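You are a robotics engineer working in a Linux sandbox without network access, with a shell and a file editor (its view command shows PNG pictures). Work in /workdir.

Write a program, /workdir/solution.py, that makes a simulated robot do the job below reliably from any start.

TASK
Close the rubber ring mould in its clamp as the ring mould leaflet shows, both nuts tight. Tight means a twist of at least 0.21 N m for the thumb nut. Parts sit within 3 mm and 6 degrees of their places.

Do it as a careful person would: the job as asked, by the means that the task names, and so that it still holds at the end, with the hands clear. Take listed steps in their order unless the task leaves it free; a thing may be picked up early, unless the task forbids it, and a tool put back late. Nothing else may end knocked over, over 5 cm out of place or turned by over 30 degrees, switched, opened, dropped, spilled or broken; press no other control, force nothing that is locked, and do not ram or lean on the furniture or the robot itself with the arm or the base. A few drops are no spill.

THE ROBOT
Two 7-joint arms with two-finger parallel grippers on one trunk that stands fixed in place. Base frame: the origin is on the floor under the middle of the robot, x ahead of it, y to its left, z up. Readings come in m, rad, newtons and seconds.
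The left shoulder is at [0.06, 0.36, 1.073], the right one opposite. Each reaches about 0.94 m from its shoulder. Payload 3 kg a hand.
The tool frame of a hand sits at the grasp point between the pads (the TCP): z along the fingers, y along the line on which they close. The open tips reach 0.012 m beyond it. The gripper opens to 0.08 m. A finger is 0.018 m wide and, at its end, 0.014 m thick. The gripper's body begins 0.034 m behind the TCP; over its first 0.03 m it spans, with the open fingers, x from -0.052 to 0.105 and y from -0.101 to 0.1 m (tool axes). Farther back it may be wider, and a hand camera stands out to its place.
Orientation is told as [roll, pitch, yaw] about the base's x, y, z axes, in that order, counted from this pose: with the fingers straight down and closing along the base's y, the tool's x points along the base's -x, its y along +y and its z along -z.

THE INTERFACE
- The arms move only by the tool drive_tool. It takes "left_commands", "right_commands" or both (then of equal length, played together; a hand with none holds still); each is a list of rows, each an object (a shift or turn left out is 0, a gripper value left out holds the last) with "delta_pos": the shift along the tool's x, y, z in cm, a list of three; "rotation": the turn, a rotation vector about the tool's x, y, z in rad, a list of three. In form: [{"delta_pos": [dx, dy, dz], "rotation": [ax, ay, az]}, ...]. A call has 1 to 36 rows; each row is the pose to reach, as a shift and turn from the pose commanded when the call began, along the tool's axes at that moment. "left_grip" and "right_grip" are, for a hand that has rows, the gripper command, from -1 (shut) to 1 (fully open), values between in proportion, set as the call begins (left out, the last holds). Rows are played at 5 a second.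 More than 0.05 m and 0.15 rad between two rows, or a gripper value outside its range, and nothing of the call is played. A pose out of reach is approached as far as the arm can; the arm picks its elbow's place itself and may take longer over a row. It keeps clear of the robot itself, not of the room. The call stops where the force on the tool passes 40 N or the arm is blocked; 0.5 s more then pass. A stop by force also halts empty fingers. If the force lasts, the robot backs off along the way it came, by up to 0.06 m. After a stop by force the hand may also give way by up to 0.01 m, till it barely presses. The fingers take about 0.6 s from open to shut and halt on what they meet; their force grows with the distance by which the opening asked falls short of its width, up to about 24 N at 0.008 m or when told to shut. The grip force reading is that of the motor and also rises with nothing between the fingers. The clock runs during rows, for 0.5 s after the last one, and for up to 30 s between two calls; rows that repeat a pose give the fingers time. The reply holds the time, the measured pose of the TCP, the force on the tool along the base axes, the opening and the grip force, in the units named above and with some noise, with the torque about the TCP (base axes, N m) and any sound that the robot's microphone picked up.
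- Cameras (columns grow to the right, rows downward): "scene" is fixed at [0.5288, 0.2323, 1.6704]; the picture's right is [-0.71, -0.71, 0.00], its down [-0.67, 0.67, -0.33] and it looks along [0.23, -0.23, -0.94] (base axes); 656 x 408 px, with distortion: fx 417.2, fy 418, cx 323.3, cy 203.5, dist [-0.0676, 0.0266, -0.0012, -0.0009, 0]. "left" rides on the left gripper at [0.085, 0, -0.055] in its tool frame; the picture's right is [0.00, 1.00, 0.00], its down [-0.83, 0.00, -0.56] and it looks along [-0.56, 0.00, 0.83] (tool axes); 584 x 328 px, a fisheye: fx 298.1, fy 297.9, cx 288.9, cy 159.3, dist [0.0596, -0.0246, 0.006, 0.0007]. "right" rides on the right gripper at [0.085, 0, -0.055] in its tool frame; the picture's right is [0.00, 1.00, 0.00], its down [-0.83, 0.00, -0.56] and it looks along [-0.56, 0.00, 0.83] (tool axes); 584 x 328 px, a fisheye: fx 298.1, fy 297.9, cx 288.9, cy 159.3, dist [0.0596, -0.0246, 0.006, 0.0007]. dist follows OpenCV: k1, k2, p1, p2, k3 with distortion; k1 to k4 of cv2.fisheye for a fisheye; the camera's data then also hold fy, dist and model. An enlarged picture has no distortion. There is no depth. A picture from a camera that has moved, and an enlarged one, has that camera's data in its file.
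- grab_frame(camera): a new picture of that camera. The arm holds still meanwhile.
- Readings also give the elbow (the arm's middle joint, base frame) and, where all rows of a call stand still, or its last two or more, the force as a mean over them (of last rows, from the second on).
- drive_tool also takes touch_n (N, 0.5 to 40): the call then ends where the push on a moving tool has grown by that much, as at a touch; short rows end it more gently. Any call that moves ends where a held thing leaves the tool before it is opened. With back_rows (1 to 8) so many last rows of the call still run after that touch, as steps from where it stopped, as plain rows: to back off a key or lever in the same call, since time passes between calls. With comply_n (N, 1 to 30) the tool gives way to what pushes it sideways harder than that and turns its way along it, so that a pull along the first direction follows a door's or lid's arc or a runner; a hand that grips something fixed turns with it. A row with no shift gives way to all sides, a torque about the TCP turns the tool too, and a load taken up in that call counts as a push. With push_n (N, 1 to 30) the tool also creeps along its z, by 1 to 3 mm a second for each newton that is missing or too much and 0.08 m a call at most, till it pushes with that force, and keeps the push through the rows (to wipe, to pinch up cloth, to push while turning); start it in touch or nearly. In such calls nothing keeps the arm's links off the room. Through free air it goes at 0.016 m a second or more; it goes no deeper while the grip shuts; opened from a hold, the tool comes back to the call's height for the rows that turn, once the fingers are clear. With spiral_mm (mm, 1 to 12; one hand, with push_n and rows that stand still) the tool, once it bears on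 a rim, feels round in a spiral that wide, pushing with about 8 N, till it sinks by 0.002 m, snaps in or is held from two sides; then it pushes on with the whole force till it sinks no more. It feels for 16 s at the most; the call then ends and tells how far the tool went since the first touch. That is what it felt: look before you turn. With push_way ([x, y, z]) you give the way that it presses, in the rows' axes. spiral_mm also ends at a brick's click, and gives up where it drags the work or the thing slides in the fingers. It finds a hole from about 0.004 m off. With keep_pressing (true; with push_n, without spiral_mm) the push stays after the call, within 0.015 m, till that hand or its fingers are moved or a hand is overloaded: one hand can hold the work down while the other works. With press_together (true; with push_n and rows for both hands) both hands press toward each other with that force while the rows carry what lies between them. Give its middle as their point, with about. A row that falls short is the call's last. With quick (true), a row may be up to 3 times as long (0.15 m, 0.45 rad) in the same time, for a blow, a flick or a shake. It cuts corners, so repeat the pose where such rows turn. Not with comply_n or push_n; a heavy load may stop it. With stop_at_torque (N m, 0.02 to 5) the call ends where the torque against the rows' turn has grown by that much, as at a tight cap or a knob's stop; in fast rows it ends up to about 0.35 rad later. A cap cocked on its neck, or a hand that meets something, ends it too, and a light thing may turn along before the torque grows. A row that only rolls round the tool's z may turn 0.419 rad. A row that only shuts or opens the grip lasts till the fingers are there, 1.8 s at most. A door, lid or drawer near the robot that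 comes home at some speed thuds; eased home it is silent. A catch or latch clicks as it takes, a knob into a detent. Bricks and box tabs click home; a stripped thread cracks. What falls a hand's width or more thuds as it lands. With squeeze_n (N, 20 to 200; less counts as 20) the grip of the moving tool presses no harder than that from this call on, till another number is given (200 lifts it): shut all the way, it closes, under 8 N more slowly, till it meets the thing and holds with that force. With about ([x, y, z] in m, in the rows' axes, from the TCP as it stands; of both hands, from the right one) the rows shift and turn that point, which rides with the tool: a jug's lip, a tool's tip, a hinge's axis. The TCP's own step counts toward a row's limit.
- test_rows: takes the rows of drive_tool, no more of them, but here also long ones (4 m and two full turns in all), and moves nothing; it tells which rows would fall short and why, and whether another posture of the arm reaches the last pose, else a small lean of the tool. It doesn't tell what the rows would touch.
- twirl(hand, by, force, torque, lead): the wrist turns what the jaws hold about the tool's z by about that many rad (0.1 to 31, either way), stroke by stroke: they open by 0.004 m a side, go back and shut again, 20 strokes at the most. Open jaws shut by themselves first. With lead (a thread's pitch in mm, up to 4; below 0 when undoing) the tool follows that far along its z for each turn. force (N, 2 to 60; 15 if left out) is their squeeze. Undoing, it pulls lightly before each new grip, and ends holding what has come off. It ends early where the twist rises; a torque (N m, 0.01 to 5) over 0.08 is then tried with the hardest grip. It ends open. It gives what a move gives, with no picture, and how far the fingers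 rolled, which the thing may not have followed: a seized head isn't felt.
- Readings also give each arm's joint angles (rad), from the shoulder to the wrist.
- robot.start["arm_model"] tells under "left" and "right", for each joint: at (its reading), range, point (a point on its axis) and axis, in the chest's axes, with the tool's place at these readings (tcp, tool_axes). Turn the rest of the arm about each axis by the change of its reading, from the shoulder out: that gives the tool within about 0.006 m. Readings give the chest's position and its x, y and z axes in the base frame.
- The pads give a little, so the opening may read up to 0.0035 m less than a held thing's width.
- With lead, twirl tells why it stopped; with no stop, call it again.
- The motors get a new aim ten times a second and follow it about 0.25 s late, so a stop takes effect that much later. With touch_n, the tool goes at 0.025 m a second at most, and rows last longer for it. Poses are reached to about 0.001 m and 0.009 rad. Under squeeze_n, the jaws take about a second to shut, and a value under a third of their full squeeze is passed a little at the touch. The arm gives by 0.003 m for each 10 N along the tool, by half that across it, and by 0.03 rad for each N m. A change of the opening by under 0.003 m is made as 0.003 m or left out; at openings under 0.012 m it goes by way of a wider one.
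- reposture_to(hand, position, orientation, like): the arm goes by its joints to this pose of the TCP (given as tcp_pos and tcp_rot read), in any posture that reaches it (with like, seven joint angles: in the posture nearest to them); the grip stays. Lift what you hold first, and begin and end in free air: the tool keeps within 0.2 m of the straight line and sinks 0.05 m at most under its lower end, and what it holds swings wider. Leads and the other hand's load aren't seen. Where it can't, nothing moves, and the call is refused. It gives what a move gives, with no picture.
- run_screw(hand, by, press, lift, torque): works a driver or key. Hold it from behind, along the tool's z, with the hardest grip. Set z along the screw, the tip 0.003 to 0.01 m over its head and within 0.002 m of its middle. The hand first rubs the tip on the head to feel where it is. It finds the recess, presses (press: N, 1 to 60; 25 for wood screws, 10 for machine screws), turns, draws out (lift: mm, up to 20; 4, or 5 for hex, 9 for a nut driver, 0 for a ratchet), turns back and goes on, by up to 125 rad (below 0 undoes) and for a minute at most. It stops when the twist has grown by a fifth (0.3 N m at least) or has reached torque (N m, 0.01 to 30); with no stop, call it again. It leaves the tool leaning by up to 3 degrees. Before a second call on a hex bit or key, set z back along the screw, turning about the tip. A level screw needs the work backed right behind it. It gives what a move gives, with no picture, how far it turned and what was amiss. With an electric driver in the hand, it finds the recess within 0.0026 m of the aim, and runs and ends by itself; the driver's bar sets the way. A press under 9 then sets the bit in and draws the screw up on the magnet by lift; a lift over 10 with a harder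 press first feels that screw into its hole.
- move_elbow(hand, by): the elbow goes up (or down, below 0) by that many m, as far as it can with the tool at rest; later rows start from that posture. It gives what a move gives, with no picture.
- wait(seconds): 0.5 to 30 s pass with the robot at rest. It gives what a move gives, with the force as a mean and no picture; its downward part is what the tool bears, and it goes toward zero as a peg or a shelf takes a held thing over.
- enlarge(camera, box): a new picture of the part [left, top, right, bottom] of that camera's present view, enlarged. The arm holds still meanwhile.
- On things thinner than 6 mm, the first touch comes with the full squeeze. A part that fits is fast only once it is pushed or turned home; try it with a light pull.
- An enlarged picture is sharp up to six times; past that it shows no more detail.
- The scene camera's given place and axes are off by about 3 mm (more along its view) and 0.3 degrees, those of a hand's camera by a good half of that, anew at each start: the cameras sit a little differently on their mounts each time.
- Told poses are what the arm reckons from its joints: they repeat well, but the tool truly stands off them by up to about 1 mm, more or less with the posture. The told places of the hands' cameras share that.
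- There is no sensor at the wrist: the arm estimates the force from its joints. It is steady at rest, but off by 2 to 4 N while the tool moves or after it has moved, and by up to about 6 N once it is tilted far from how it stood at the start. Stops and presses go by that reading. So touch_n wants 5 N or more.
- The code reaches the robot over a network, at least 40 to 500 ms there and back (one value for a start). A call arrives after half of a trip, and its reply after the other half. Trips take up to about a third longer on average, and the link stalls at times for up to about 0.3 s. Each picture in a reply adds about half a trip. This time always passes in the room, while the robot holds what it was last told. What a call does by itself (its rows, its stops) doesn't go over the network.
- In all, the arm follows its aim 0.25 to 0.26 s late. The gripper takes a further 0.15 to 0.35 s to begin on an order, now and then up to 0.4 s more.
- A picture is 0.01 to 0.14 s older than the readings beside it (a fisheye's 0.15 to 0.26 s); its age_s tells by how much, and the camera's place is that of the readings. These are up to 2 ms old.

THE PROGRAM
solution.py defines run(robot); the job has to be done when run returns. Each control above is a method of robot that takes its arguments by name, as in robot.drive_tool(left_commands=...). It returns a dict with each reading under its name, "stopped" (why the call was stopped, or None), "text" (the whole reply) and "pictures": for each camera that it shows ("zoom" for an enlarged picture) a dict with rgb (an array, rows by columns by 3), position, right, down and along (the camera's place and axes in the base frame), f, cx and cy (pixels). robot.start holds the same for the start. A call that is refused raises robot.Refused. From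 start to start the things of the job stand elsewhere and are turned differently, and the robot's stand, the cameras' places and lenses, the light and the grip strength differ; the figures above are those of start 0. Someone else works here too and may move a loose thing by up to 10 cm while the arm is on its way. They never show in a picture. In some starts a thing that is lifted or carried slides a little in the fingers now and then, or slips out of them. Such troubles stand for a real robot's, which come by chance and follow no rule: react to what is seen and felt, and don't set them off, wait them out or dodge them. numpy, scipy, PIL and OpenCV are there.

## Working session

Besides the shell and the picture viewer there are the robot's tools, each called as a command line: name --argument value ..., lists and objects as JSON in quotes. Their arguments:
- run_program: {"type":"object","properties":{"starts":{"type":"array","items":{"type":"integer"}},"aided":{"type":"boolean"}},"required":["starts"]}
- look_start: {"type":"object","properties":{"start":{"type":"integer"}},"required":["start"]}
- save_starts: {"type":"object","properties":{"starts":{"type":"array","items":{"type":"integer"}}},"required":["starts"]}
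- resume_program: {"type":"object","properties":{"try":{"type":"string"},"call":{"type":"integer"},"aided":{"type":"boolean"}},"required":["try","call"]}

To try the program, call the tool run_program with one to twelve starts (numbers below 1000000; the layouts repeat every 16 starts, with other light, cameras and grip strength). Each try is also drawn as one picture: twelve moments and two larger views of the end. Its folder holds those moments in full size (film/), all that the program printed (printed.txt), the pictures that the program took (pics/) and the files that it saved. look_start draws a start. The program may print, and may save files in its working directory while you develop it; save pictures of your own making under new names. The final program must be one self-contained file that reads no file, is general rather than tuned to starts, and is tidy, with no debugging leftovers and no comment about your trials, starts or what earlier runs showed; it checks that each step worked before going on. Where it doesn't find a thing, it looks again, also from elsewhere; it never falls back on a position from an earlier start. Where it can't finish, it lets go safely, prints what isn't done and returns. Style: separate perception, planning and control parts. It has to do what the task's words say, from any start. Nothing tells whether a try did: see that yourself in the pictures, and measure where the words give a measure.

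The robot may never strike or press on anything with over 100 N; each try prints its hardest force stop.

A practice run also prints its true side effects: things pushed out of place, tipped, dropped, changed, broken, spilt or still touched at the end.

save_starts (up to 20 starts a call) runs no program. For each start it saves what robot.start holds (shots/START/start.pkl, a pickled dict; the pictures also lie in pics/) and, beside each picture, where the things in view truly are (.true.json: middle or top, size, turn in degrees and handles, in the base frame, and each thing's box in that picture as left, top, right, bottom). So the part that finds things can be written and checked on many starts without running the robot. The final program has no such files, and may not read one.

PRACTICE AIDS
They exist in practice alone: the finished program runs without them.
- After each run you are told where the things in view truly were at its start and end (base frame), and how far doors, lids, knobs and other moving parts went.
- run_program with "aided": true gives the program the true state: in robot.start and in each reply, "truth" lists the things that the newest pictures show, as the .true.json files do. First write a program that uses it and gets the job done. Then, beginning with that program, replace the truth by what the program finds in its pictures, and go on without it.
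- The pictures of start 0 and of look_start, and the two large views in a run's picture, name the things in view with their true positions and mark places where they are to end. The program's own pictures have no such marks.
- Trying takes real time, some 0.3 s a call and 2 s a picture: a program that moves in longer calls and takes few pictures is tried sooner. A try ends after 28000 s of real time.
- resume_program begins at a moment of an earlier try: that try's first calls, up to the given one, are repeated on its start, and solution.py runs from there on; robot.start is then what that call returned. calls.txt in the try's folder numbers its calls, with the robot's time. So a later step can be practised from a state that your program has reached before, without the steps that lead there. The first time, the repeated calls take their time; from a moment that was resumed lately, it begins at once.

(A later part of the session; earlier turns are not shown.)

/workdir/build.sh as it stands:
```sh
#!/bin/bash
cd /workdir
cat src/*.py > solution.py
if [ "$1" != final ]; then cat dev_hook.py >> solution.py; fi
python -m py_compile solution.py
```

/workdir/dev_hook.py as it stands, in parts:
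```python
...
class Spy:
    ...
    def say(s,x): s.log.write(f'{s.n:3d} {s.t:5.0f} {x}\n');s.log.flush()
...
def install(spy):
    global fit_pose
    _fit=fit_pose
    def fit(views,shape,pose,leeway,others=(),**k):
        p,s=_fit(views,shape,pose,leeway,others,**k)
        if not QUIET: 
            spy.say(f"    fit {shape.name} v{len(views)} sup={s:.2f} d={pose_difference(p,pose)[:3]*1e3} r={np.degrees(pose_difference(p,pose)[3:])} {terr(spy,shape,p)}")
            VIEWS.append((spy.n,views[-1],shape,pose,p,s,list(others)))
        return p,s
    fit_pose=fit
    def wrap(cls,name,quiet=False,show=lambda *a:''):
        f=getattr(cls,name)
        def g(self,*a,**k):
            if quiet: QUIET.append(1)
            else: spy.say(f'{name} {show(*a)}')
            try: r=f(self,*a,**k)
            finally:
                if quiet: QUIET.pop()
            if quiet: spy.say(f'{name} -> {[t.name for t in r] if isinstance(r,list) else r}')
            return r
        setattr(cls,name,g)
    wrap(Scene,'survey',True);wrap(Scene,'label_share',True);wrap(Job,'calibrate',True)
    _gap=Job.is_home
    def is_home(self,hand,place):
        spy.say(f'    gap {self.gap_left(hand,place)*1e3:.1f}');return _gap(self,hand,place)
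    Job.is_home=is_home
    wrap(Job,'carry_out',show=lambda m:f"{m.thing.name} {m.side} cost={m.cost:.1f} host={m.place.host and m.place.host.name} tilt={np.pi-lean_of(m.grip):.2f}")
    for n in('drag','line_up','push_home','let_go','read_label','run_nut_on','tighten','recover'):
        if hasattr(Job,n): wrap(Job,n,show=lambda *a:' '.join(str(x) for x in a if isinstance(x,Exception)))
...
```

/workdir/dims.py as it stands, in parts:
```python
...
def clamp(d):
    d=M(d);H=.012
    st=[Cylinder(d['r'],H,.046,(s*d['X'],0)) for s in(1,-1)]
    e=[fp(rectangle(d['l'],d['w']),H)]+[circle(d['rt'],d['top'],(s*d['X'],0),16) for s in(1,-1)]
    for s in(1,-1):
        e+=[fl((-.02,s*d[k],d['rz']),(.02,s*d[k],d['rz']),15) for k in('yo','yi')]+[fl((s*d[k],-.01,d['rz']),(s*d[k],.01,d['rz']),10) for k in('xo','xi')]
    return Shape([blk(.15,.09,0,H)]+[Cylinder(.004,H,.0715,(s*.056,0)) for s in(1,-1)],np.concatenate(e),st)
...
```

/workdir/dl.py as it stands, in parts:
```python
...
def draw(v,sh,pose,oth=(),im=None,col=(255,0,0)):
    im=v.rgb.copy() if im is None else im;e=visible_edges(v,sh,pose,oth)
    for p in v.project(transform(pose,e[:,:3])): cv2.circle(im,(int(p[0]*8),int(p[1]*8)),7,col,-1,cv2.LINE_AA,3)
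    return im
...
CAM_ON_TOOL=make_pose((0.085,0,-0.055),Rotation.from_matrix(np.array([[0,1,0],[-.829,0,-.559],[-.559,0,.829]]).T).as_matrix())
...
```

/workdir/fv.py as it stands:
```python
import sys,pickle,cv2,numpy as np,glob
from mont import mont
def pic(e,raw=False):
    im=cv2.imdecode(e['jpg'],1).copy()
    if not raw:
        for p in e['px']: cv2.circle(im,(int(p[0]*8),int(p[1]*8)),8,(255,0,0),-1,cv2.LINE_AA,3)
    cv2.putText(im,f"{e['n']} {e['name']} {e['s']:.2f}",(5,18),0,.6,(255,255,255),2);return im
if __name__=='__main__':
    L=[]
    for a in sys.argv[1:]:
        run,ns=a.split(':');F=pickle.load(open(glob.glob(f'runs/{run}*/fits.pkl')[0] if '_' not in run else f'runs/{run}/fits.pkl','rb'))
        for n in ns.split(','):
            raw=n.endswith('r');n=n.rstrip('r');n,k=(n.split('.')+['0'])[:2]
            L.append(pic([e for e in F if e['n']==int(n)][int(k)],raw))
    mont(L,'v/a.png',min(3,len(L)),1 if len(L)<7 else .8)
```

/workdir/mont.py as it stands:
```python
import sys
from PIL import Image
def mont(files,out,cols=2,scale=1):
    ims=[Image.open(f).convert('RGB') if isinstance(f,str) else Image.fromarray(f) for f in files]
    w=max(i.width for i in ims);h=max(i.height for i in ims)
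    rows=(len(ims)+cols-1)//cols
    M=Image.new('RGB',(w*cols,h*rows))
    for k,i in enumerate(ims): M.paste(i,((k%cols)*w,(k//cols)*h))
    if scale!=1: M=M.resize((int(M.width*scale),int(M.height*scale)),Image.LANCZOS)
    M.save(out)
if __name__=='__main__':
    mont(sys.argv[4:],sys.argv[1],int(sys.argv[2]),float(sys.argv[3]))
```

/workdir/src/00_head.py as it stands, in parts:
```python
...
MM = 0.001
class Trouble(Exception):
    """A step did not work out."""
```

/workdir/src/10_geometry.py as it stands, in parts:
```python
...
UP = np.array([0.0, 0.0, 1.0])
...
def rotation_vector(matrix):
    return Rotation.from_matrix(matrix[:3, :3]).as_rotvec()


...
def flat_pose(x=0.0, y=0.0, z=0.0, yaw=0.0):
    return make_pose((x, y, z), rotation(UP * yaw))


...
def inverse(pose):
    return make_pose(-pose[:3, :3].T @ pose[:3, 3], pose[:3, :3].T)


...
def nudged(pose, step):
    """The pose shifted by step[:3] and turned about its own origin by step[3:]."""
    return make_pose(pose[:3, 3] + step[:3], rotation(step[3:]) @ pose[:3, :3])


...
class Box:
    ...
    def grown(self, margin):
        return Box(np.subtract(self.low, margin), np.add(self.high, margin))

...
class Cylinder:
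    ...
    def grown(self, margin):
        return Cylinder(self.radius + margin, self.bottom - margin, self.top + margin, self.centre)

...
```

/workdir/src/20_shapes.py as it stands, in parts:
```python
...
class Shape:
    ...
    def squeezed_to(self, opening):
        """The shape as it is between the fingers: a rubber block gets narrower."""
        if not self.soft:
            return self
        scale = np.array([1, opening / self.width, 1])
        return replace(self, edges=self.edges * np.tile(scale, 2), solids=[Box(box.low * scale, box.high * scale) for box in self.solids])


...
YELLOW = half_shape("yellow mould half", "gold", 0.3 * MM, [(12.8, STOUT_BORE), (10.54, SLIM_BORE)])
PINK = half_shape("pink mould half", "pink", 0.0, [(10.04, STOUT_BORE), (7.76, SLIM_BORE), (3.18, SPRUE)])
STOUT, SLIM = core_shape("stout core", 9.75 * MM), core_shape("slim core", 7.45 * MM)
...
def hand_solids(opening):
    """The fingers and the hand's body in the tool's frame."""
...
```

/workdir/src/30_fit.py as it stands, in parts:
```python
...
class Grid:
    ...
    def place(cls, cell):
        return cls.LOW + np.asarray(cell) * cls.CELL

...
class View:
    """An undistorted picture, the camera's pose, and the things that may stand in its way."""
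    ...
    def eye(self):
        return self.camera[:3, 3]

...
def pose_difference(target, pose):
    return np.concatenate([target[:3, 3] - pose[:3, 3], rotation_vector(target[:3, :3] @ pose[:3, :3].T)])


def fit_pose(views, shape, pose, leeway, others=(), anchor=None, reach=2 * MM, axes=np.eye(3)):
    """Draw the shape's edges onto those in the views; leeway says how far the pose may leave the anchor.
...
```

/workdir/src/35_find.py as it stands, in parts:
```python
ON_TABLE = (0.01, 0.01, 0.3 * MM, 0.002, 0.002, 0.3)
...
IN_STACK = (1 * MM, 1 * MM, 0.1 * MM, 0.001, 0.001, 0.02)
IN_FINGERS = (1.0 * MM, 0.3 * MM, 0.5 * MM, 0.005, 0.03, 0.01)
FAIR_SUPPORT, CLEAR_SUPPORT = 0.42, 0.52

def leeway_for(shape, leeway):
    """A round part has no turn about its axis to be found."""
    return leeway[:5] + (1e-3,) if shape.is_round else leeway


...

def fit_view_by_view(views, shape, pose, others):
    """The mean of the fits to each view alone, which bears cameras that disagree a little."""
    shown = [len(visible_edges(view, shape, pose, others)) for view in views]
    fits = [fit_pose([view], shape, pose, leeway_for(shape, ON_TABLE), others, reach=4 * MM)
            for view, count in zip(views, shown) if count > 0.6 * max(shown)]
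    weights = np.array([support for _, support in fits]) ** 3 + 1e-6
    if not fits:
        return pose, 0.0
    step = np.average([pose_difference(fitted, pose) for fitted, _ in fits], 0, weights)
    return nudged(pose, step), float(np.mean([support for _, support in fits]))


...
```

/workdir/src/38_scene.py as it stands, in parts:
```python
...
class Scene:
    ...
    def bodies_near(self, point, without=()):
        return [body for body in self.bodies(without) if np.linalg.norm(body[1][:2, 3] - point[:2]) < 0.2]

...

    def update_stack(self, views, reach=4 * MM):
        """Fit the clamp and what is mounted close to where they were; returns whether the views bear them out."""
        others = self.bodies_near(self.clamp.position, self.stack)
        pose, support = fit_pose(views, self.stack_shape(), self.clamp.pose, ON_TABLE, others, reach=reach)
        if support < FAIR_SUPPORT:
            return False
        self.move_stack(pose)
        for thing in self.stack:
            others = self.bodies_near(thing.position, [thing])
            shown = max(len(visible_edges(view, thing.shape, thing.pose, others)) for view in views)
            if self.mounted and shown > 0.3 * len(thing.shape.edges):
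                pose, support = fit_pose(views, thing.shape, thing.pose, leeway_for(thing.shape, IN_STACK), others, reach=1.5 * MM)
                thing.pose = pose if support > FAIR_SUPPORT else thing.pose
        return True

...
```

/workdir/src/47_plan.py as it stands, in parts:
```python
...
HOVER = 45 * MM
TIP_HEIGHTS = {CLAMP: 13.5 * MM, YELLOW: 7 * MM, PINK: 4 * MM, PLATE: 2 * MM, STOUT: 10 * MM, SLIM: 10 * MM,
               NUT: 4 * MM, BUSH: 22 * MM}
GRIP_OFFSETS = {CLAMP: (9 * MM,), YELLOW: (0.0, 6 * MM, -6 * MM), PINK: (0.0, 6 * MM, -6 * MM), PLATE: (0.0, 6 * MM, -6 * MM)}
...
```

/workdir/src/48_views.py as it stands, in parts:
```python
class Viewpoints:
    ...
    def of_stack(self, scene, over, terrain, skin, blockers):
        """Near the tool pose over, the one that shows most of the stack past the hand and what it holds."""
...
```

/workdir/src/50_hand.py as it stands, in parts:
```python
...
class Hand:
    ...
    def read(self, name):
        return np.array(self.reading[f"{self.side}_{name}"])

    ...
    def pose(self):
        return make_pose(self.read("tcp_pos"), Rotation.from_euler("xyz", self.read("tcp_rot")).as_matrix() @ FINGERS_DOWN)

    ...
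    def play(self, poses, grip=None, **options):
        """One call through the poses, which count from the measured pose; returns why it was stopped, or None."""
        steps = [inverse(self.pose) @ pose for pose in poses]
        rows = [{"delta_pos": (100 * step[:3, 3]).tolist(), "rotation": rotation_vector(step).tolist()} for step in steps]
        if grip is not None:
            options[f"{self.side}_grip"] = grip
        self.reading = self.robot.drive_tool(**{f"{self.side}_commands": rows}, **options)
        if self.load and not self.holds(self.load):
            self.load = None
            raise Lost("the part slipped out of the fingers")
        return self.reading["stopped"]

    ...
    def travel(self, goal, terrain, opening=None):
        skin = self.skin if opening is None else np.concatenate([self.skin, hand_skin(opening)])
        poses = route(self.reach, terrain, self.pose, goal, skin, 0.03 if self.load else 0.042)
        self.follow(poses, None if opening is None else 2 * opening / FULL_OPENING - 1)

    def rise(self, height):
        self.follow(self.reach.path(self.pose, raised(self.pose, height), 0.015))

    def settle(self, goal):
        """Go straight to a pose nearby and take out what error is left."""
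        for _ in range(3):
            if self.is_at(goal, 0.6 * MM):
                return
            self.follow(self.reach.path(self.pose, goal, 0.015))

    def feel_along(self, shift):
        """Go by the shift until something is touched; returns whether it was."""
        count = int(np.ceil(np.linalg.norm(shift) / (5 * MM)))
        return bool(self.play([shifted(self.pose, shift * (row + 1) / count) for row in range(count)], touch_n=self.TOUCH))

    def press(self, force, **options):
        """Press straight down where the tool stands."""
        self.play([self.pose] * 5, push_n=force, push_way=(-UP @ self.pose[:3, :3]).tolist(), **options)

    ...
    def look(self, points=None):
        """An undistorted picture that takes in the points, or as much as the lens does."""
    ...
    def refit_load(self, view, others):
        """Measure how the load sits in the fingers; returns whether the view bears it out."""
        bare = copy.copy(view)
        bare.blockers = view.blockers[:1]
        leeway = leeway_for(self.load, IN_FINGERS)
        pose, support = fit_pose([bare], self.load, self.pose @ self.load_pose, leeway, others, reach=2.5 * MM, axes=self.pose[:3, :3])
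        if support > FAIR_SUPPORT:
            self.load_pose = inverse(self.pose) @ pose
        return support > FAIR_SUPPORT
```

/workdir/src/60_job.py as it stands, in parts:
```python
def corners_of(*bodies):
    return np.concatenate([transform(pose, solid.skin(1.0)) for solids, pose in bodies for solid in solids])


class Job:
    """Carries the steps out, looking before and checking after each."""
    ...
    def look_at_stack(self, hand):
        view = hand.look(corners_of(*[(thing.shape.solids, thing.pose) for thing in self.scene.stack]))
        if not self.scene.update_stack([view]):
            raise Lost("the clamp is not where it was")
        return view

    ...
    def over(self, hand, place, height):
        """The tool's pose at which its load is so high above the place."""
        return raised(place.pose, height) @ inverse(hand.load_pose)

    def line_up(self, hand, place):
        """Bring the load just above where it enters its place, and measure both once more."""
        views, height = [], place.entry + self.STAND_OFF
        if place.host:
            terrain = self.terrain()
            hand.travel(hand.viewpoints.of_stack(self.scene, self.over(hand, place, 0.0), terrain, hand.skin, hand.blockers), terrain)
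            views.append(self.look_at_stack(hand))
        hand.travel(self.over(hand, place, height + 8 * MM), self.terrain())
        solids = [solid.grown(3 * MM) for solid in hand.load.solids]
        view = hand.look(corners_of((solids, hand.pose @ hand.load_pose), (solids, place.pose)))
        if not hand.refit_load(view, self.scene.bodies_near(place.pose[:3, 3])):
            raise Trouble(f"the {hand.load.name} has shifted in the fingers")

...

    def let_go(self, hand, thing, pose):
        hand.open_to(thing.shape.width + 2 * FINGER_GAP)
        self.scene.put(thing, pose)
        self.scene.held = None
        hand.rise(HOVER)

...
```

```bash
cd /workdir && sed -n '/carry_out/,$p' runs/011_start2/log.txt | grep -v "sup=0.[0-3]" | grep -v '^  File\|^    ' | sed 's/drive_tool //' | cut -c1-230; sed -n '/carry_out/,$p' runs/011_start7/log.txt | grep "fit\|gap"; n2=$(grep "fit pink" runs/011_start2/log.txt | tail -1 | awk '{print $1}'); python fv.py 011_start2:$n2,${n2}r 011_start7:47
```

```text
 35    90 carry_out yellow mould half left cost=0.2 host=clamp tilt=0.00
 36    98   l n=30 {'left_grip': 0.45} p=[529.9 248.1 804.4] F=[-0.2 -0.2 -0.2] Mz=-0.03 w=58.0 j3=-0.93 j7=0.10 ez=1.30 | 
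 37    99   l n=1 {'left_grip': 0.45} p=[527.3 249.8 803.4] F=[-0.1  0.7  0.1] Mz=0.02 w=58.0 j3=-0.93 j7=0.13 ez=1.30 | 
 38    99     fit yellow mould half v1 sup=0.91 d=[-0.4  0.9 -0.1] r=[ 0. -0.  0.] err=[-0.6 -0.  -0.6] -0.3
 38    99     fit yellow mould half v1 sup=0.62 d=[-0.4  0.9 -0.2] r=[ 0.1 -0.2 -0. ] err=[-0.6 -0.  -0.8] 179.7
 39   101   l n=5 {} p=[527.5 251.2 771.9] F=[-0.6  1.6  0.4] Mz=-0.07 w=58.0 j3=-0.84 j7=0.07 ez=1.28 | 
 40   102   l n=3 {'touch_n': 7.0} p=[527.7 251.2 758.4] F=[-1.9  1.   0.6] Mz=-0.09 w=58.0 j3=-0.80 j7=0.04 ez=1.27 | 
 41   104   l n=1 {'left_grip': -1.0} p=[527.7 251.1 758.6] F=[-1.7  1.2  0.5] Mz=-0.11 w=47.9 j3=-0.80 j7=0.04 ez=1.27 | 
 42   105   l n=2 {} p=[527.4 251.1 773.5] F=[-1.2  0.9 -3.4] Mz=-0.19 w=48.6 j3=-0.84 j7=0.07 ez=1.28 | 
 42   105 line_up 
 43   110   l n=18 {} p=[471.2   6.1 879.4] F=[-1.6  2.  -1.7] Mz=-0.02 w=47.9 j3=-0.76 j7=-0.90 ez=1.34 | 
 44   110     fit clamp v1 sup=0.89 d=[ 0.8 -0.5  0.6] r=[-0.  -0.1  0.7] err=[ 0.3 -1.  -0.3] -0.7
 45   112   l n=7 {} p=[580.5  33.8 788.1] F=[-1.3  0.4  0. ] Mz=0.04 w=47.9 j3=-0.57 j7=-1.15 ez=1.26 | 
 46   112     fit yellow mould half v1 sup=0.92 d=[-0.2  0.5 -1.7] r=[-0.1  0.1 -0.2] err=[-0.8 -0.3 -0.6] -0.4
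 46   112 push_home 
 47   114   l n=1 {} p=[579.6  33.4 780.4] F=[-0.1  0.5 -0.4] Mz=0.01 w=47.9 j3=-0.56 j7=-1.14 ez=1.25 | 
 48   115   l n=3 {'touch_n': 7.0} p=[579.1  33.  777.3] F=[0.2 1.9 0.9] Mz=0.08 w=47.9 j3=-0.55 j7=-1.15 ez=1.25 | stopped in row 3 (left hand): the force on the tool changed by as much as was asked; the commanded pose now lies o
 49   117   l n=5 {'push_n': 12.0} p=[579.4  33.1 776.8] F=[-5.6  4.2 12.1] Mz=-0.11 w=47.9 j3=-0.54 j7=-1.16 ez=1.25 | 
 49   117     gap 4.4
 49   117     gap 4.4
 49   117     gap 4.4
 50   118   l n=1 {} p=[579.4  32.9 777.5] F=[ 0.4  1.5 -0.9] Mz=0.00 w=47.9 j3=-0.55 j7=-1.14 ez=1.25 | 
 51   119   l n=1 {} p=[579.3  34.3 780.8] F=[ 1.   0.8 -1.8] Mz=0.09 w=47.9 j3=-0.55 j7=-1.14 ez=1.25 | 
 52   120   l n=3 {'touch_n': 7.0} p=[579.1  34.  772.4] F=[0.  2.4 3.3] Mz=-0.22 w=47.9 j3=-0.54 j7=-1.15 ez=1.25 | stopped in row 3 (left hand): the force on the tool changed by as much as was asked; the commanded pose now lies 
 53   122   l n=5 {'push_n': 12.0} p=[579.7  34.1 772.4] F=[1.3 0.7 6.7] Mz=-0.24 w=47.9 j3=-0.53 j7=-1.15 ez=1.25 | 
 53   122     gap 0.0
 53   122     gap 0.0
 53   122     gap 0.0
 53   122 let_go 
 54   124   l n=1 {'left_grip': 0.45} p=[579.6  34.1 772.4] F=[-0.5  0.7  1.7] Mz=-0.34 w=58.0 j3=-0.53 j7=-1.15 ez=1.25 | 
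 55   126   l n=6 {} p=[579.1  35.1 813.8] F=[-1.2  0.1 -2.7] Mz=-0.09 w=58.0 j3=-0.58 j7=-1.11 ez=1.27 | 
 56   126     fit clamp v1 sup=0.89 d=[-0.4  0.4 -0.4] r=[-0.  -0.1 -0. ] err=[-0.2 -0.5 -0.7] -0.8
 56   126     fit clamp v1 sup=0.84 d=[-0.1  0.  -0.1] r=[-0. -0. -0.] err=[-0.3 -0.5 -0.9] -0.8
 56   126     fit yellow mould half v1 sup=1.00 d=[ 0.1 -0.1  0. ] r=[ 0.  0. -0.] err=[-1.  -0.7 -0.7] -0.8
 56   126 carry_out stout core right cost=0.0 host=yellow mould half tilt=0.00
 57   131   l n=16 {'left_grip': 1.0} p=[ 378.6  500.  1071.8] F=[ 0.3 -0.7 -3.8] Mz=-0.20 w=80.0 j3=-0.79 j7=0.12 ez=1.31 | 
 58   135   r n=18 {'right_grip': -0.31} p=[ 677.7 -107.5  805.6] F=[-1.1 -0.8 -0.1] Mz=0.05 w=27.4 j3=0.99 j7=-0.89 ez=1.18 | 
 59   135     fit stout core v1 sup=0.74 d=[-0.1  1.1 -1. ] r=[-0.3 -0.1 -0. ] err=[ 0.3  0.6 -1.1] 0.0
 60   137   r n=2 {} p=[ 678.3 -106.7  778.8] F=[-0.3 -0.3  0.3] Mz=0.14 w=27.4 j3=0.95 j7=-0.89 ez=1.16 | 
 61   138   r n=4 {'touch_n': 7.0} p=[ 677.9 -106.7  760.7] F=[ 0.5 -0.9  0.6] Mz=0.17 w=27.4 j3=0.92 j7=-0.88 ez=1.16 | 
 62   140   r n=1 {'right_grip': -1.0} p=[ 677.9 -106.7  760.9] F=[ 0.7 -1.   0.7] Mz=0.17 w=18.8 j3=0.92 j7=-0.88 ez=1.16 | 
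 63   141   r n=2 {} p=[ 678.1 -106.2  775.8] F=[-0.6 -0.6 -0.9] Mz=-0.06 w=18.8 j3=0.95 j7=-0.88 ez=1.16 | 
 63   141 line_up 
 64   145   r n=16 {} p=[516.3  33.1 831.1] F=[-0.6 -0.3 -0.2] Mz=0.08 w=18.8 j3=1.08 j7=-0.50 ez=1.22 | 
 65   145     fit clamp v1 sup=0.93 d=[ 1.1  1.2 -0.8] r=[0.  0.2 0.5] err=[ 0.9  0.7 -1.6] -0.3
 65   145     fit clamp v1 sup=0.90 d=[ 0.   0.1 -0. ] r=[ 0.  0. -0.] err=[ 0.9  0.7 -1.7] -0.3
 65   145     fit yellow mould half v1 sup=0.99 d=[-0.  -0.1  0. ] r=[0.  0.  0.1] err=[ 0.1  0.5 -1.5] -0.2
 66   148   r n=5 {} p=[575.8  50.6 801.3] F=[-1.6 -0.8  0.8] Mz=0.01 w=18.8 j3=0.99 j7=-0.60 ez=1.18 | 
 67   148     fit stout core v1 sup=0.90 d=[ 0.5 -0.8  0.8] r=[-0.1 -0.2 -0. ] err=[ 0.3  0.1 -0.7] 0.0
 67   148 push_home 
 68   149   r n=1 {} p=[574.9  51.8 791.3] F=[-0.6 -0.4  0.7] Mz=0.22 w=18.8 j3=0.97 j7=-0.60 ez=1.18 | 
 69   150   r n=1 {} p=[575.7  50.1 790.7] F=[-0.2  0.3 -0.5] Mz=0.08 w=18.8 j3=0.98 j7=-0.61 ez=1.18 | 
 70   151   r n=1 {} p=[575.   51.4 791.9] F=[ 0.4 -0.2 -0.7] Mz=0.06 w=18.8 j3=0.99 j7=-0.60 ez=1.17 | 
 71   153   r n=4 {'touch_n': 7.0} p=[576.  52. 781.] F=[-0.3  0.1  1.8] Mz=0.20 w=18.8 j3=0.97 j7=-0.60 ez=1.17 | stopped in row 4 (right hand): the force on the tool changed by as much as was asked; the commanded pose now lies o
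 72   154   r n=5 {'push_n': 12.0} p=[575.9  52.1 780.5] F=[-1.5 -3.6 11.3] Mz=0.10 w=18.6 j3=0.97 j7=-0.60 ez=1.17 | 
 72   154     gap 0.5
 72   154     gap 0.5
 72   154     gap 0.5
 72   154 let_go 
 73   156   r n=1 {'right_grip': -0.31} p=[575.8  52.1 780.9] F=[-0.9 -0.8  1.2] Mz=0.04 w=27.7 j3=0.97 j7=-0.60 ez=1.17 | 
 74   158   r n=6 {} p=[576.3  51.1 820.7] F=[-0.3 -0.2 -1.2] Mz=0.01 w=27.7 j3=1.02 j7=-0.62 ez=1.19 | 
 75   158     fit clamp v1 sup=0.86 d=[-0.1  0.9  0.1] r=[-0.   0.   0.1] err=[ 0.9  1.6 -1.6] -0.1
 75   158     fit clamp v1 sup=0.94 d=[-0.1 -0.1 -0.1] r=[ 0. -0. -0.] err=[ 0.8  1.5 -1.7] -0.2
 75   158     fit yellow mould half v1 sup=1.00 d=[ 0.1 -0.   0.1] r=[-0.   0.  -0.3] err=[ 0.2  0.3 -1.3] -0.4
 75   158     fit stout core v1 sup=0.88 d=[0.5 0.7 0. ] r=[-0. -0.  0.] err=[ 0.1  0.4 -0.9] 0.0
 75   158 carry_out slim core left cost=0.1 host=yellow mould half tilt=0.00
 76   164   r n=18 {'right_grip': 1.0} p=[ 377.5 -499.5 1072.8] F=[ 0.1  0.4 -0.2] Mz=-0.08 w=80.0 j3=2.26 j7=0.25 ez=1.27 | 
 77   169   l n=22 {'left_grip': -0.43} p=[697.2 100.1 806.5] F=[-2.9  2.  -1.9] Mz=0.00 w=23.2 j3=-2.17 j7=-1.45 ez=1.17 | 
 78   169     fit slim core v1 sup=0.86 d=[-0.  -0.   1.1] r=[ 0.1 -0.3  0. ] err=[ 0.8 -1.6  1. ] 0.0
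 79   171   l n=2 {} p=[695.1  96.9 780.4] F=[-1.   1.3 -1.3] Mz=-0.18 w=23.2 j3=-2.18 j7=-1.42 ez=1.15 | 
 80   172   l n=4 {'touch_n': 7.0} p=[695.   96.8 762.6] F=[-0.4  1.   0.8] Mz=0.30 w=23.2 j3=-2.19 j7=-1.42 ez=1.14 | 
 81   174   l n=1 {'left_grip': -1.0} p=[695.1  96.9 762.5] F=[-0.2  1.   0.9] Mz=0.30 w=14.1 j3=-2.20 j7=-1.42 ez=1.14 | 
 82   175   l n=2 {} p=[695.6  97.6 777.3] F=[-1.8  2.5 -2.5] Mz=-0.07 w=14.1 j3=-2.17 j7=-1.42 ez=1.15 | 
 82   175 line_up 
 83   178   l n=12 {} p=[527.4   3.2 831. ] F=[-1.   1.4 -0.5] Mz=-0.06 w=14.1 j3=-2.04 j7=0.01 ez=1.23 | 
 84   178     fit clamp v1 sup=0.87 d=[-0.2 -2.8  1.3] r=[-0.1 -0.2 -0.7] err=[ 0.5 -1.2 -0.3] -0.9
 84   178     fit clamp v1 sup=0.91 d=[-0.1 -0.1  0.3] r=[-0.1 -0.  -0. ] err=[ 0.5 -1.2 -0. ] -0.9
 84   178     fit yellow mould half v1 sup=0.99 d=[-0.3  0.3  0.2] r=[-0.  -0.   0.1] err=[-0.4 -2.1  0.2] -1.0
 84   178     fit stout core v1 sup=0.86 d=[-0.   0.1  0.1] r=[-0. -0.  0.] err=[-0.  -2.1  0.6] 0.0
 85   181   l n=5 {} p=[583.3  16.9 803.2] F=[-4.7  2.4  0.4] Mz=-0.07 w=14.1 j3=-2.12 j7=-0.10 ez=1.20 | 
 86   181     fit slim core v1 sup=0.87 d=[ 0.2 -0.9  0.4] r=[-0.6  0.8  0. ] err=[-0.3 -0.7 -0. ] 0.0
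 86   181 push_home 
 87   182   l n=1 {} p=[584.   18.2 794. ] F=[-2.3  0.  -1.4] Mz=-0.06 w=14.1 j3=-2.11 j7=-0.09 ez=1.19 | 
 88   183   l n=1 {} p=[583.9  18.  792.3] F=[-1.4 -0.7 -2.3] Mz=0.00 w=14.1 j3=-2.10 j7=-0.07 ez=1.18 | 
 89   184   l n=1 {} p=[583.   18.5 793.1] F=[-0.9 -0.7 -2.8] Mz=-0.08 w=14.1 j3=-2.09 j7=-0.07 ez=1.18 | 
 90   185   l n=4 {'touch_n': 7.0} p=[583.1  17.9 789.3] F=[-1.2  0.4 -0.5] Mz=-0.05 w=14.1 j3=-2.10 j7=-0.07 ez=1.18 | stopped in row 3 (left hand): the force on the tool changed by as much as was asked; the commanded pose now li
 91   187   l n=5 {'push_n': 12.0} p=[582.9  17.8 782.3] F=[-2.   2.5  9.8] Mz=0.00 w=14.1 j3=-2.11 j7=-0.06 ez=1.18 | 
 91   187     gap 0.4
 91   187     gap 0.4
 91   187     gap 0.4
 91   187 let_go 
 92   189   l n=1 {'left_grip': -0.43} p=[582.8  17.6 782.5] F=[-0.5  0.  -0.2] Mz=0.01 w=23.0 j3=-2.11 j7=-0.06 ez=1.18 | 
 93   191   l n=6 {} p=[583.4  18.5 822.4] F=[-2.1  1.2 -3.6] Mz=-0.04 w=23.0 j3=-2.05 j7=-0.08 ez=1.20 | 
 94   191     fit clamp v1 sup=0.88 d=[-0.1  0.2 -0.1] r=[ 0.  -0.1  0. ] err=[ 0.3 -1.1 -0.1] -0.9
 94   191     fit clamp v1 sup=0.93 d=[ 0.1 -0.2 -0.1] r=[ 0.  0. -0.] err=[ 0.4 -1.2 -0.2] -0.9
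 94   191     fit yellow mould half v1 sup=1.00 d=[-0.   0.1  0. ] r=[-0.  -0.  -0.1] err=[-0.5 -0.8  0.1] -0.1
 94   191     fit stout core v1 sup=0.87 d=[-0.2  0.   0.1] r=[-0.  0. -0.] err=[-0.4 -0.9  0.5] 0.0
 94   191     fit slim core v1 sup=0.81 d=[-0.2 -0.5  0. ] r=[ 0. -0.  0.] err=[-0.4 -1.9  0.6] 0.0
 94   191 carry_out pink mould half right cost=0.0 host=yellow mould half tilt=0.00
 95   196   l n=16 {'left_grip': 1.0} p=[ 382.   500.4 1074.3] F=[ 1.8 -0.9 -2.1] Mz=-0.10 w=79.8 j3=-0.92 j7=0.30 ez=1.26 | 
 96   200   r n=20 {'right_grip': 0.45} p=[ 562.  -113.5  799.5] F=[-1.1 -1.5  0.3] Mz=0.14 w=58.0 j3=1.13 j7=-0.94 ez=1.20 | 
 97   200     fit pink mould half v1 sup=1.00 d=[ 0.   0.3 -0.9] r=[ 0. -0. -0.] err=[ 0.9  0.5 -1.5] 0.3
 97   200     fit pink mould half v1 sup=0.61 d=[ 0.   0.3 -1. ] r=[ 0. -0. -0.] err=[ 0.9  0.5 -1.5] -179.7
 98   202   r n=2 {} p=[ 561.7 -113.7  770.9] F=[-0.1 -1.9  1.1] Mz=0.09 w=58.0 j3=1.08 j7=-0.92 ez=1.18 | 
 99   203   r n=1 {} p=[ 562.7 -113.9  772.4] F=[-0.3 -1.6  0.6] Mz=0.22 w=58.0 j3=1.08 j7=-0.92 ez=1.18 | 
100   204   r n=1 {} p=[ 561.3 -113.4  771.1] F=[ 0.  -1.1  0.6] Mz=0.21 w=58.0 j3=1.08 j7=-0.91 ez=1.18 | 
101   205   r n=4 {'touch_n': 7.0} p=[ 561.6 -113.6  754.6] F=[-0.5 -1.6  0.9] Mz=0.17 w=58.0 j3=1.04 j7=-0.91 ez=1.18 | 
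102   207   r n=1 {'right_grip': -1.0} p=[ 561.6 -113.6  754.6] F=[-0.1 -1.5  0.9] Mz=0.16 w=48.1 j3=1.04 j7=-0.91 ez=1.18 | 
103   208   r n=2 {} p=[ 561.9 -113.8  769.3] F=[ 0.2 -1.2 -0.8] Mz=-0.17 w=48.1 j3=1.07 j7=-0.92 ez=1.19 | 
103   208 line_up 
104   212   r n=9 {} p=[472.9   6.4 864.4] F=[ 0.3 -1.3 -0.6] Mz=0.07 w=48.1 j3=1.26 j7=-0.40 ez=1.24 | 
105   212     fit clamp v1 sup=0.86 d=[ 0.4  1.8 -1.3] r=[-0.   0.1  0.4] err=[ 0.9  0.5 -1.5] -0.5
105   212     fit clamp v1 sup=0.90 d=[-0.   0.3 -0. ] r=[0.  0.1 0.1] err=[ 0.9  0.8 -1.5] -0.3
105   212     fit yellow mould half v1 sup=0.97 d=[ 0.1 -0.5 -0. ] r=[0.  0.  0.1] err=[-0.   0.4 -1.2] 0.4
105   212     fit stout core v1 sup=0.91 d=[ 0.2 -0.3 -0. ] r=[ 0.  0. -0.] err=[ 0.2  0.5 -0.7] 0.0
105   212     fit slim core v1 sup=0.79 d=[ 0.2 -0.3  0. ] r=[ 0.  0. -0.] err=[ 0.4 -0.3 -0.6] 0.0
106   214   r n=7 {} p=[579.3  35.6 810.6] F=[-0.2 -0.6  0.7] Mz=0.04 w=48.1 j3=1.09 j7=-0.58 ez=1.17 | 
107   214 Traceback (most recent call last):
<run_path>.Trouble: the pink mould half has shifted in the fingers

 37    88     fit yellow mould half v1 sup=0.90 d=[-0.4  0.1  0.2] r=[ 0.  -0.1 -0. ] err=[-0.4  0.5  1.4] 0.6
 37    88     fit yellow mould half v1 sup=0.63 d=[-0.4  0.1  0.1] r=[ 0.  -0.3 -0.1] err=[-0.4  0.5  1.3] -179.4
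 45   103     fit clamp v1 sup=0.86 d=[ 1.9 -0.4 -0.9] r=[0.2 0.  0.2] err=[0.4 0.6 0.5] 0.3
 47   105     fit yellow mould half v1 sup=0.37 d=[ 0.  -0.6 -2.6] r=[-1.7  2.4  1.6] err=[ 1.1 -0.7  2.5] 1.6
```

View /workdir/v/a.png

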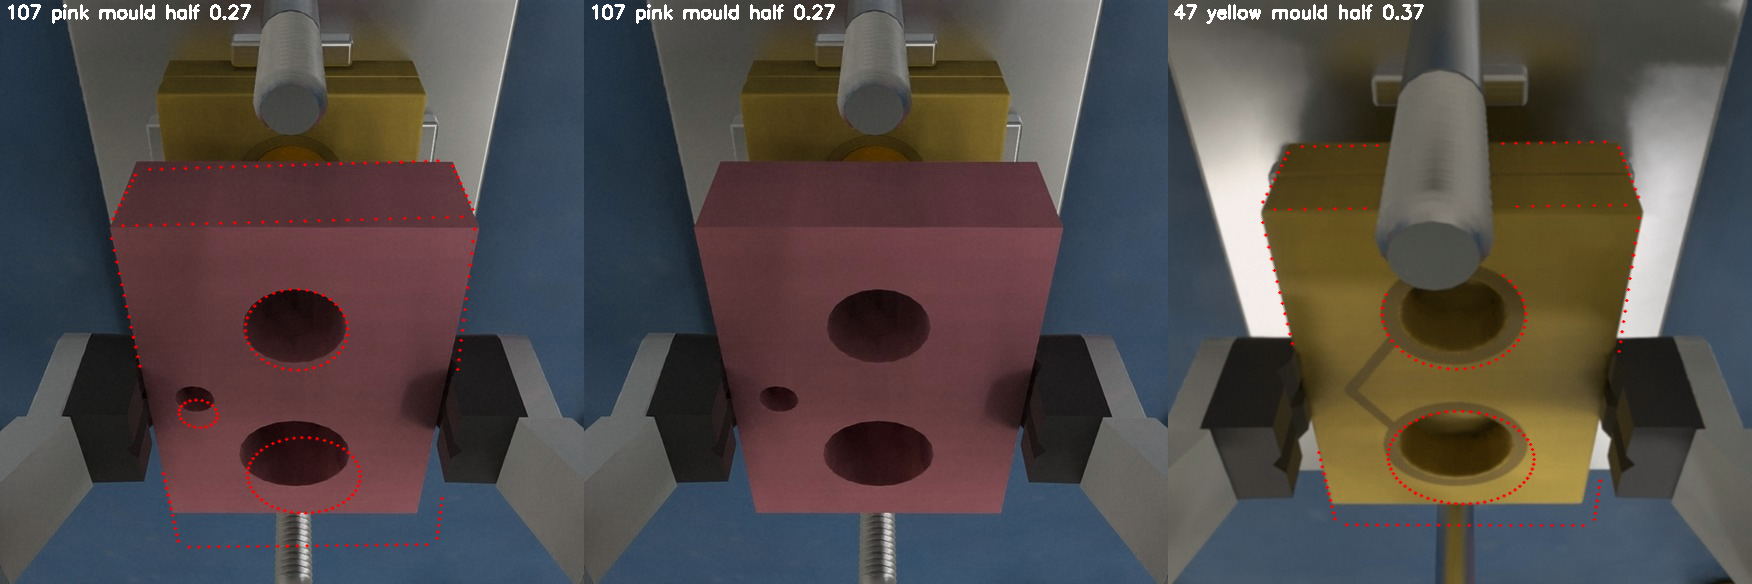

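```bash
cd /workdir && cat > /tmp/ih.py <<'E'
exec(open('/workdir/dl.py').read())
L=[]
for run,n,sh,w in(('011_start2',107,PINK,.0481),('011_start7',47,YELLOW,.0479),('011_start2',46,YELLOW,.0479)):
    F=pickle.load(open(f'runs/{run}/fits.pkl','rb'))
    e=[e for e in F if e['n']==n][0]
    tool=e['camera']@inverse(CAM_ON_TOOL)
    v=View(dict(rgb=cv2.imdecode(e['jpg'],1),f=e['f'][0],fy=e['f'][1],cx=e['c'][0],cy=e['c'][1]),e['camera'],[(hand_solids(w),tool)])
    sh=sh.squeezed_to(w);R=[]
    for pitch in(-.3,-.15,0,.15,.3):
      for dx,dz in((0,0),(4,0),(-4,0),(0,4)):
        g=tool@nudged(np.eye(4),np.array([dx*MM,0,dz*MM,0,pitch,0]))@inverse(tool)@e['p0']
        p,s=fit_pose([v],sh,g,(3*MM,.3*MM,3*MM,.002,.1,.003),[],reach=2.5*MM,axes=tool[:3,:3])
        d=inverse(tool)@p@inverse(e['p0'])@tool
        R.append((s,pitch,dx,dz,d[:3,3]*1e3,np.degrees(rotation_vector(d)),p))
    R.sort(key=lambda r:-r[0])
    for r in R[:7]: print(run,n,*r[:-1])
    L.append(draw(v,sh,R[0][-1]))
mont(L,'v/a.png',3,1)
E
python /tmp/ih.py; sed -n '/carry_out/,$p' runs/011_start7/log.txt | head -16| cut -c1-150
```

```text
011_start2 107 0.98905348777771 -0.15 0 4 [ 0.01 -0.87  5.11] [-0.06  0.01  0.05]
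011_start2 107 0.9890514016151428 0 4 0 [ 0.02 -0.87  5.1 ] [-0.06  0.01  0.05]
011_start2 107 0.9890514016151428 0.15 4 0 [ 0.02 -0.87  5.1 ] [-0.06  0.02  0.05]
011_start2 107 0.9890514016151428 0.15 0 4 [ 0.02 -0.87  5.11] [-0.06  0.01  0.05]
011_start2 107 0.9890450835227966 0 0 4 [ 0.02 -0.87  5.11] [-0.06  0.01  0.05]
011_start2 107 0.3724868893623352 0 0 0 [ 0.19 -0.59  4.21] [-0.02 -1.8  -0.53]
011_start2 107 0.3027195632457733 0.15 0 0 [-0.43 -0.88  4.09] [-0.04  1.98  0.03]
011_start7 47 0.8095672130584717 0.15 0 4 [-0.   -0.25  4.54] [-0.03  0.91 -0.13]
011_start7 47 0.809565007686615 0.15 4 0 [ 0.   -0.25  4.53] [-0.03  0.91 -0.13]
011_start7 47 0.809550404548645 0 4 0 [ 0.   -0.25  4.53] [-0.04  0.91 -0.13]
011_start7 47 0.8093599677085876 0 0 4 [-0.   -0.25  4.54] [-0.04  0.9  -0.12]
011_start7 47 0.2729675769805908 -0.15 0 0 [ 0.79 -0.29  2.95] [-0.01 -3.52 -0.03]
011_start7 47 0.2729490399360657 -0.15 4 0 [ 0.8  -0.29  2.93] [-0.02 -3.5  -0.03]
011_start7 47 0.2690356373786926 -0.15 0 4 [ 0.79 -0.3   2.95] [-0.02 -3.52 -0.03]
011_start2 46 0.8441715836524963 0 4 0 [ 0.55 -0.04  1.71] [ 0.07 -0.04  0.2 ]
011_start2 46 0.8441570401191711 0 0 4 [ 0.55 -0.04  1.71] [ 0.07 -0.04  0.2 ]
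011_start2 46 0.844154953956604 0 0 0 [ 0.55 -0.04  1.71] [ 0.07 -0.04  0.2 ]
011_start2 46 0.8440760970115662 -0.15 0 0 [ 0.55 -0.04  1.71] [ 0.08 -0.04  0.2 ]
011_start2 46 0.38489848375320435 0.15 0 4 [0.31 0.16 2.59] [-0.09  1.48 -0.25]
011_start2 46 0.311176598072052 -0.3 0 0 [ 1.17 -0.    0.13] [-0.01 -5.41  0.09]
011_start2 46 0.29812732338905334 -0.15 4 0 [1.2  0.   0.09] [-0.01 -5.35  0.09]
 34    79 carry_out yellow mould half left cost=0.4 host=clamp tilt=0.00
 35    84   drive_tool r n=18 {'right_grip': 1.0} p=[ 380.8 -499.7 1074.3] F=[ 0.4 -0.2 -0.3] Mz=-0.06 w=80.0 j3=0.39 j7=-0.64 ez=1.37 | 
 36    88   drive_tool l n=17 {'left_grip': 0.45} p=[542.6  -3.8 806.1] F=[-1.1  1.2  1.6] Mz=0.01 w=58.0 j3=-0.20 j7=0.79 ez=1.29 | 
 37    88     fit yellow mould half v1 sup=0.90 d=[-0.4  0.1  0.2] r=[ 0.  -0.1 -0. ] err=[-0.4  0.5  1.4] 0.6
 37    88     fit yellow mould half v1 sup=0.63 d=[-0.4  0.1  0.1] r=[ 0.  -0.3 -0.1] err=[-0.4  0.5  1.3] -179.4
 38    90   drive_tool l n=5 {} p=[543.3  -3.6 774.3] F=[2.  0.5 3.3] Mz=0.19 w=58.0 j3=-0.18 j7=0.78 ez=1.27 | 
 39    91   drive_tool l n=1 {} p=[543.3  -3.6 774.4] F=[2.2 0.1 3. ] Mz=0.20 w=58.0 j3=-0.18 j7=0.78 ez=1.27 | 
 40    92   drive_tool l n=1 {} p=[542.1  -3.  774.3] F=[2.5 0.3 2.3] Mz=0.11 w=58.0 j3=-0.17 j7=0.78 ez=1.27 | 
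 41    93   drive_tool l n=3 {'touch_n': 7.0} p=[541.8  -3.7 760. ] F=[0.7 1.5 2.5] Mz=0.14 w=58.0 j3=-0.17 j7=0.77 ez=1.26 | 
 42    95   drive_tool l n=1 {'left_grip': -1.0} p=[541.9  -3.8 760.3] F=[0.6 1.8 2.6] Mz=0.15 w=47.7 j3=-0.17 j7=0.77 ez=1.26 | 
 43    96   drive_tool l n=2 {} p=[542.   -3.3 775.7] F=[ 1.9  1.  -0.9] Mz=-0.13 w=47.7 j3=-0.17 j7=0.78 ez=1.27 | 
 43    96 line_up 
 44   103   drive_tool l n=29 {} p=[658.3 128.2 881.7] F=[ 0.2 -1.2  0.2] Mz=-0.06 w=47.4 j3=0.40 j7=-2.32 ez=1.30 | 
 45   103     fit clamp v1 sup=0.86 d=[ 1.9 -0.4 -0.9] r=[0.2 0.  0.2] err=[0.4 0.6 0.5] 0.3
 46   105   drive_tool l n=7 {} p=[688.5  19.9 788.7] F=[0.3 1.5 1.5] Mz=0.18 w=47.4 j3=0.34 j7=-2.18 ez=1.20 | 
 47   105     fit yellow mould half v1 sup=0.37 d=[ 0.  -0.6 -2.6] r=[-1.7  2.4  1.6] err=[ 1.1 -0.7  2.5] 1.6
```

View /workdir/v/a.png

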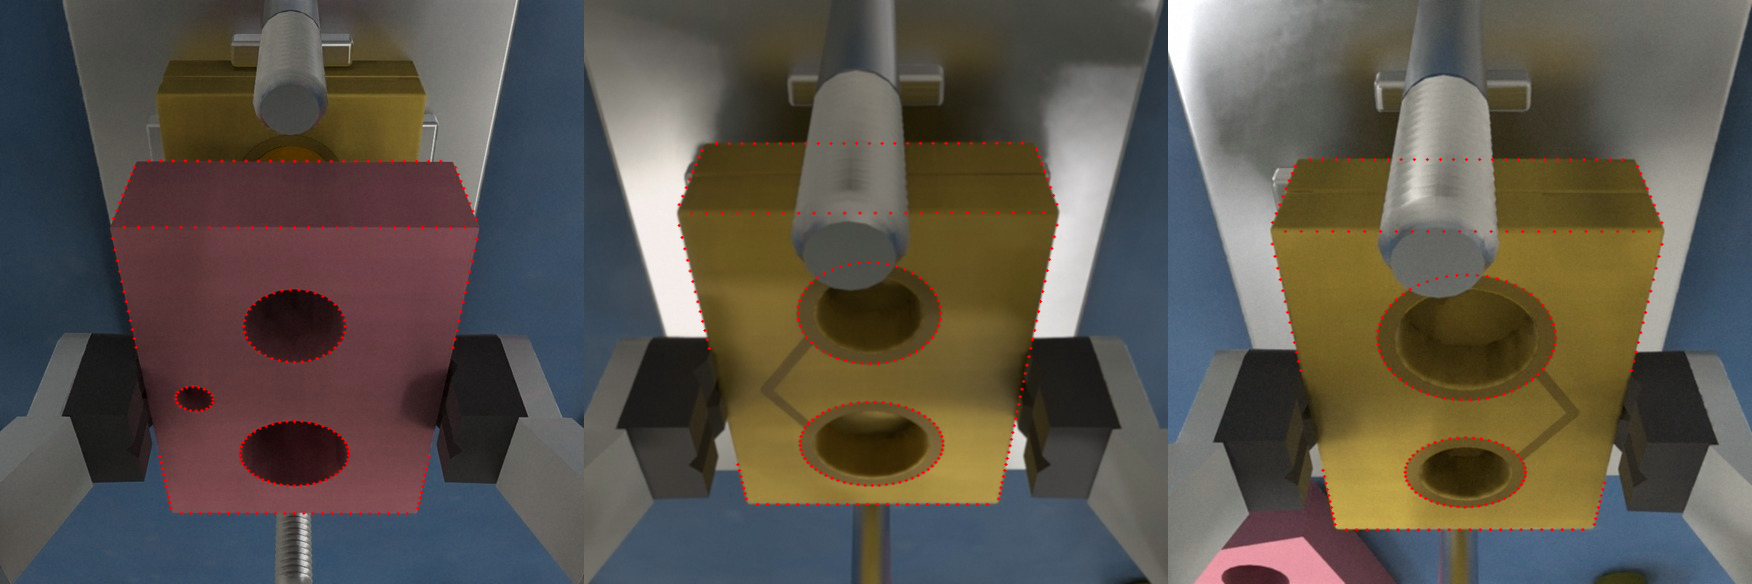

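```bash
cd /workdir && cat > ed.py <<'E'
def sub(f,a,b):
    f='/workdir/'+f;s=open(f).read();assert s.count(a)==1,(f,a,s.count(a));open(f,'w').write(s.replace(a,b))
def between(f,a,b,new):
    f='/workdir/'+f;s=open(f).read();i=s.index(a);j=s.index(b,i) if b else len(s);open(f,'w').write(s[:i]+new+s[j:])
E
python - <<'E'
from ed import *
sub('src/35_find.py','IN_FINGERS = (1.0 * MM, 0.3 * MM, 0.5 * MM, 0.005, 0.03, 0.01)\nFAIR_SUPPORT, CLEAR_SUPPORT = 0.42, 0.52','IN_FINGERS = (1 * MM, 0.3 * MM, 2 * MM, 0.002, 0.03, 0.003)\nFAIR_SUPPORT, CLEAR_SUPPORT, FULL_SUPPORT = 0.42, 0.52, 0.78')
sub('src/35_find.py','def fit_view_by_view(','''def fit_held(view, shape, pose, axes, others):
    """Where a held part is, which may have slid or tipped between the fingers; axes are the tool's."""
    best = pose, 0.0
    for tip, slide in itertools.product((0.0, 0.15, -0.15), (0, 3, 6, -3, 9, 12)):
        guess = nudged(pose, np.concatenate([-UP * slide * MM, axes[:, 1] * tip]))
        fit = fit_pose([view], shape, guess, leeway_for(shape, IN_FINGERS), others, reach=2.5 * MM, axes=axes)
        best = max(best, fit, key=lambda fit: fit[1])
        if best[1] > FULL_SUPPORT:
            break
    return best


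def fit_view_by_view(''')
between('src/50_hand.py','        leeway = leeway_for(self.load, IN_FINGERS)','        if support > FAIR','''        pose, support = fit_held(bare, self.load, self.pose @ self.load_pose, self.pose[:3, :3], others)
''')
sub('src/47_plan.py','YELLOW: 7 * MM, PINK: 4 * MM','YELLOW: 5.5 * MM, PINK: 2.5 * MM')
sub('src/47_plan.py','STOUT: 10 * MM, SLIM: 10 * MM','STOUT: 9 * MM, SLIM: 9 * MM')
sub('src/47_plan.py','BUSH: 22 * MM','BUSH: 21 * MM')
sub('src/38_scene.py','def update_stack(self, views, reach=4 * MM):','def update_stack(self, views, leeway=ON_TABLE, reach=4 * MM):')
sub('src/38_scene.py','self.clamp.pose, ON_TABLE, others, reach=reach)','self.clamp.pose, leeway, others, reach=reach)')
between('src/60_job.py','    def line_up','    def let_go','''    def measure_load(self, hand, place):
        """Measure in one picture how the load sits in the fingers and where its place is."""
        solids = [solid.grown(4 * MM) for solid in hand.load.solids]
        view = hand.look(corners_of((solids, hand.pose @ hand.load_pose), (solids, place.pose)))
        if not hand.refit_load(view, self.scene.bodies_near(place.pose[:3, 3])):
            raise Trouble(f"the {hand.load.name} has shifted in the fingers")
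        if place.host:
            self.scene.update_stack([view], IN_STACK, 2 * MM)

    def line_up(self, hand, place):
        """Bring the load above where it enters its place, with a look at the clamp on the way."""
        if place.host:
            terrain = self.terrain()
            hand.travel(hand.viewpoints.of_stack(self.scene, self.over(hand, place, 0.0), terrain, hand.skin, hand.blockers), terrain)
            self.look_at_stack(hand)
        hand.travel(self.over(hand, place, place.entry + 15 * MM), self.terrain())
        self.measure_load(hand, place)

    def gap_left(self, hand, place):
        return hand.pose[2, 3] - self.over(hand, place, 0.0)[2, 3]

    def pressed_home(self, hand, place, force, **options):
        hand.press(force, **options)
        self.measure_load(hand, place)
        return self.gap_left(hand, place) < 2.2 * MM

    def push_home(self, hand, place):
        """Lower the load into its place; where it catches, feel round for the way in or try a little to the side."""
        for shift in self.SIDE_STEPS:
            aside = replace(place, offset=place.offset @ flat_pose(*np.multiply(shift, MM)))
            hand.settle(self.over(hand, aside, place.entry + 3 * MM))
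            hand.feel_along(-UP * (self.gap_left(hand, place) + 4 * MM))
            if place.host is None or self.pressed_home(hand, place, 12.0):
                return
            if not hand.load.soft and self.pressed_home(hand, place, 14.0, spiral_mm=3):
                return
            if self.gap_left(hand, place) < place.entry - 3 * MM and self.pressed_home(hand, place, 25.0):
                return
            hand.rise(place.entry + 8 * MM - self.gap_left(hand, place))
        raise Trouble(f"the {hand.load.name} does not go home")

''')
between('dev_hook.py','    _gap=Job.is_home',"    wrap(Job,'carry_out',",'''    _ml=Job.measure_load
    def ml(self,hand,place):
        b=hand.pose@hand.load_pose;_ml(self,hand,place);a=hand.pose@hand.load_pose
        spy.say(f'    MEAS slid={pose_difference(a,b)[:3]*1e3} off={pose_difference(a,place.pose)[:3]*1e3} r={np.degrees(pose_difference(a,place.pose)[3:])}')
    Job.measure_load=ml
''')
sub('dev_hook.py',"[:400]","[:400].replace('the force on the tool changed by as much as was asked','TOUCH').split('; the commanded pose now')[0]")
E
./build.sh; cat > lg.sh <<'E'
#!/bin/bash
# usage: lg.sh run from-call [to-call]
awk -v a=$2 -v b=${3:-9999} '$1+0>=a && $1+0<=b && $1 ~ /^[0-9]+$/ || /Trouble|Lost|Error/' runs/$1/log.txt | sed "s/drive_tool //;s/ mould half//;s/'//g;s/  */ /g" | cut -c1-${W:-200}
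E
chmod +x lg.sh
```

```text
(no output)
```

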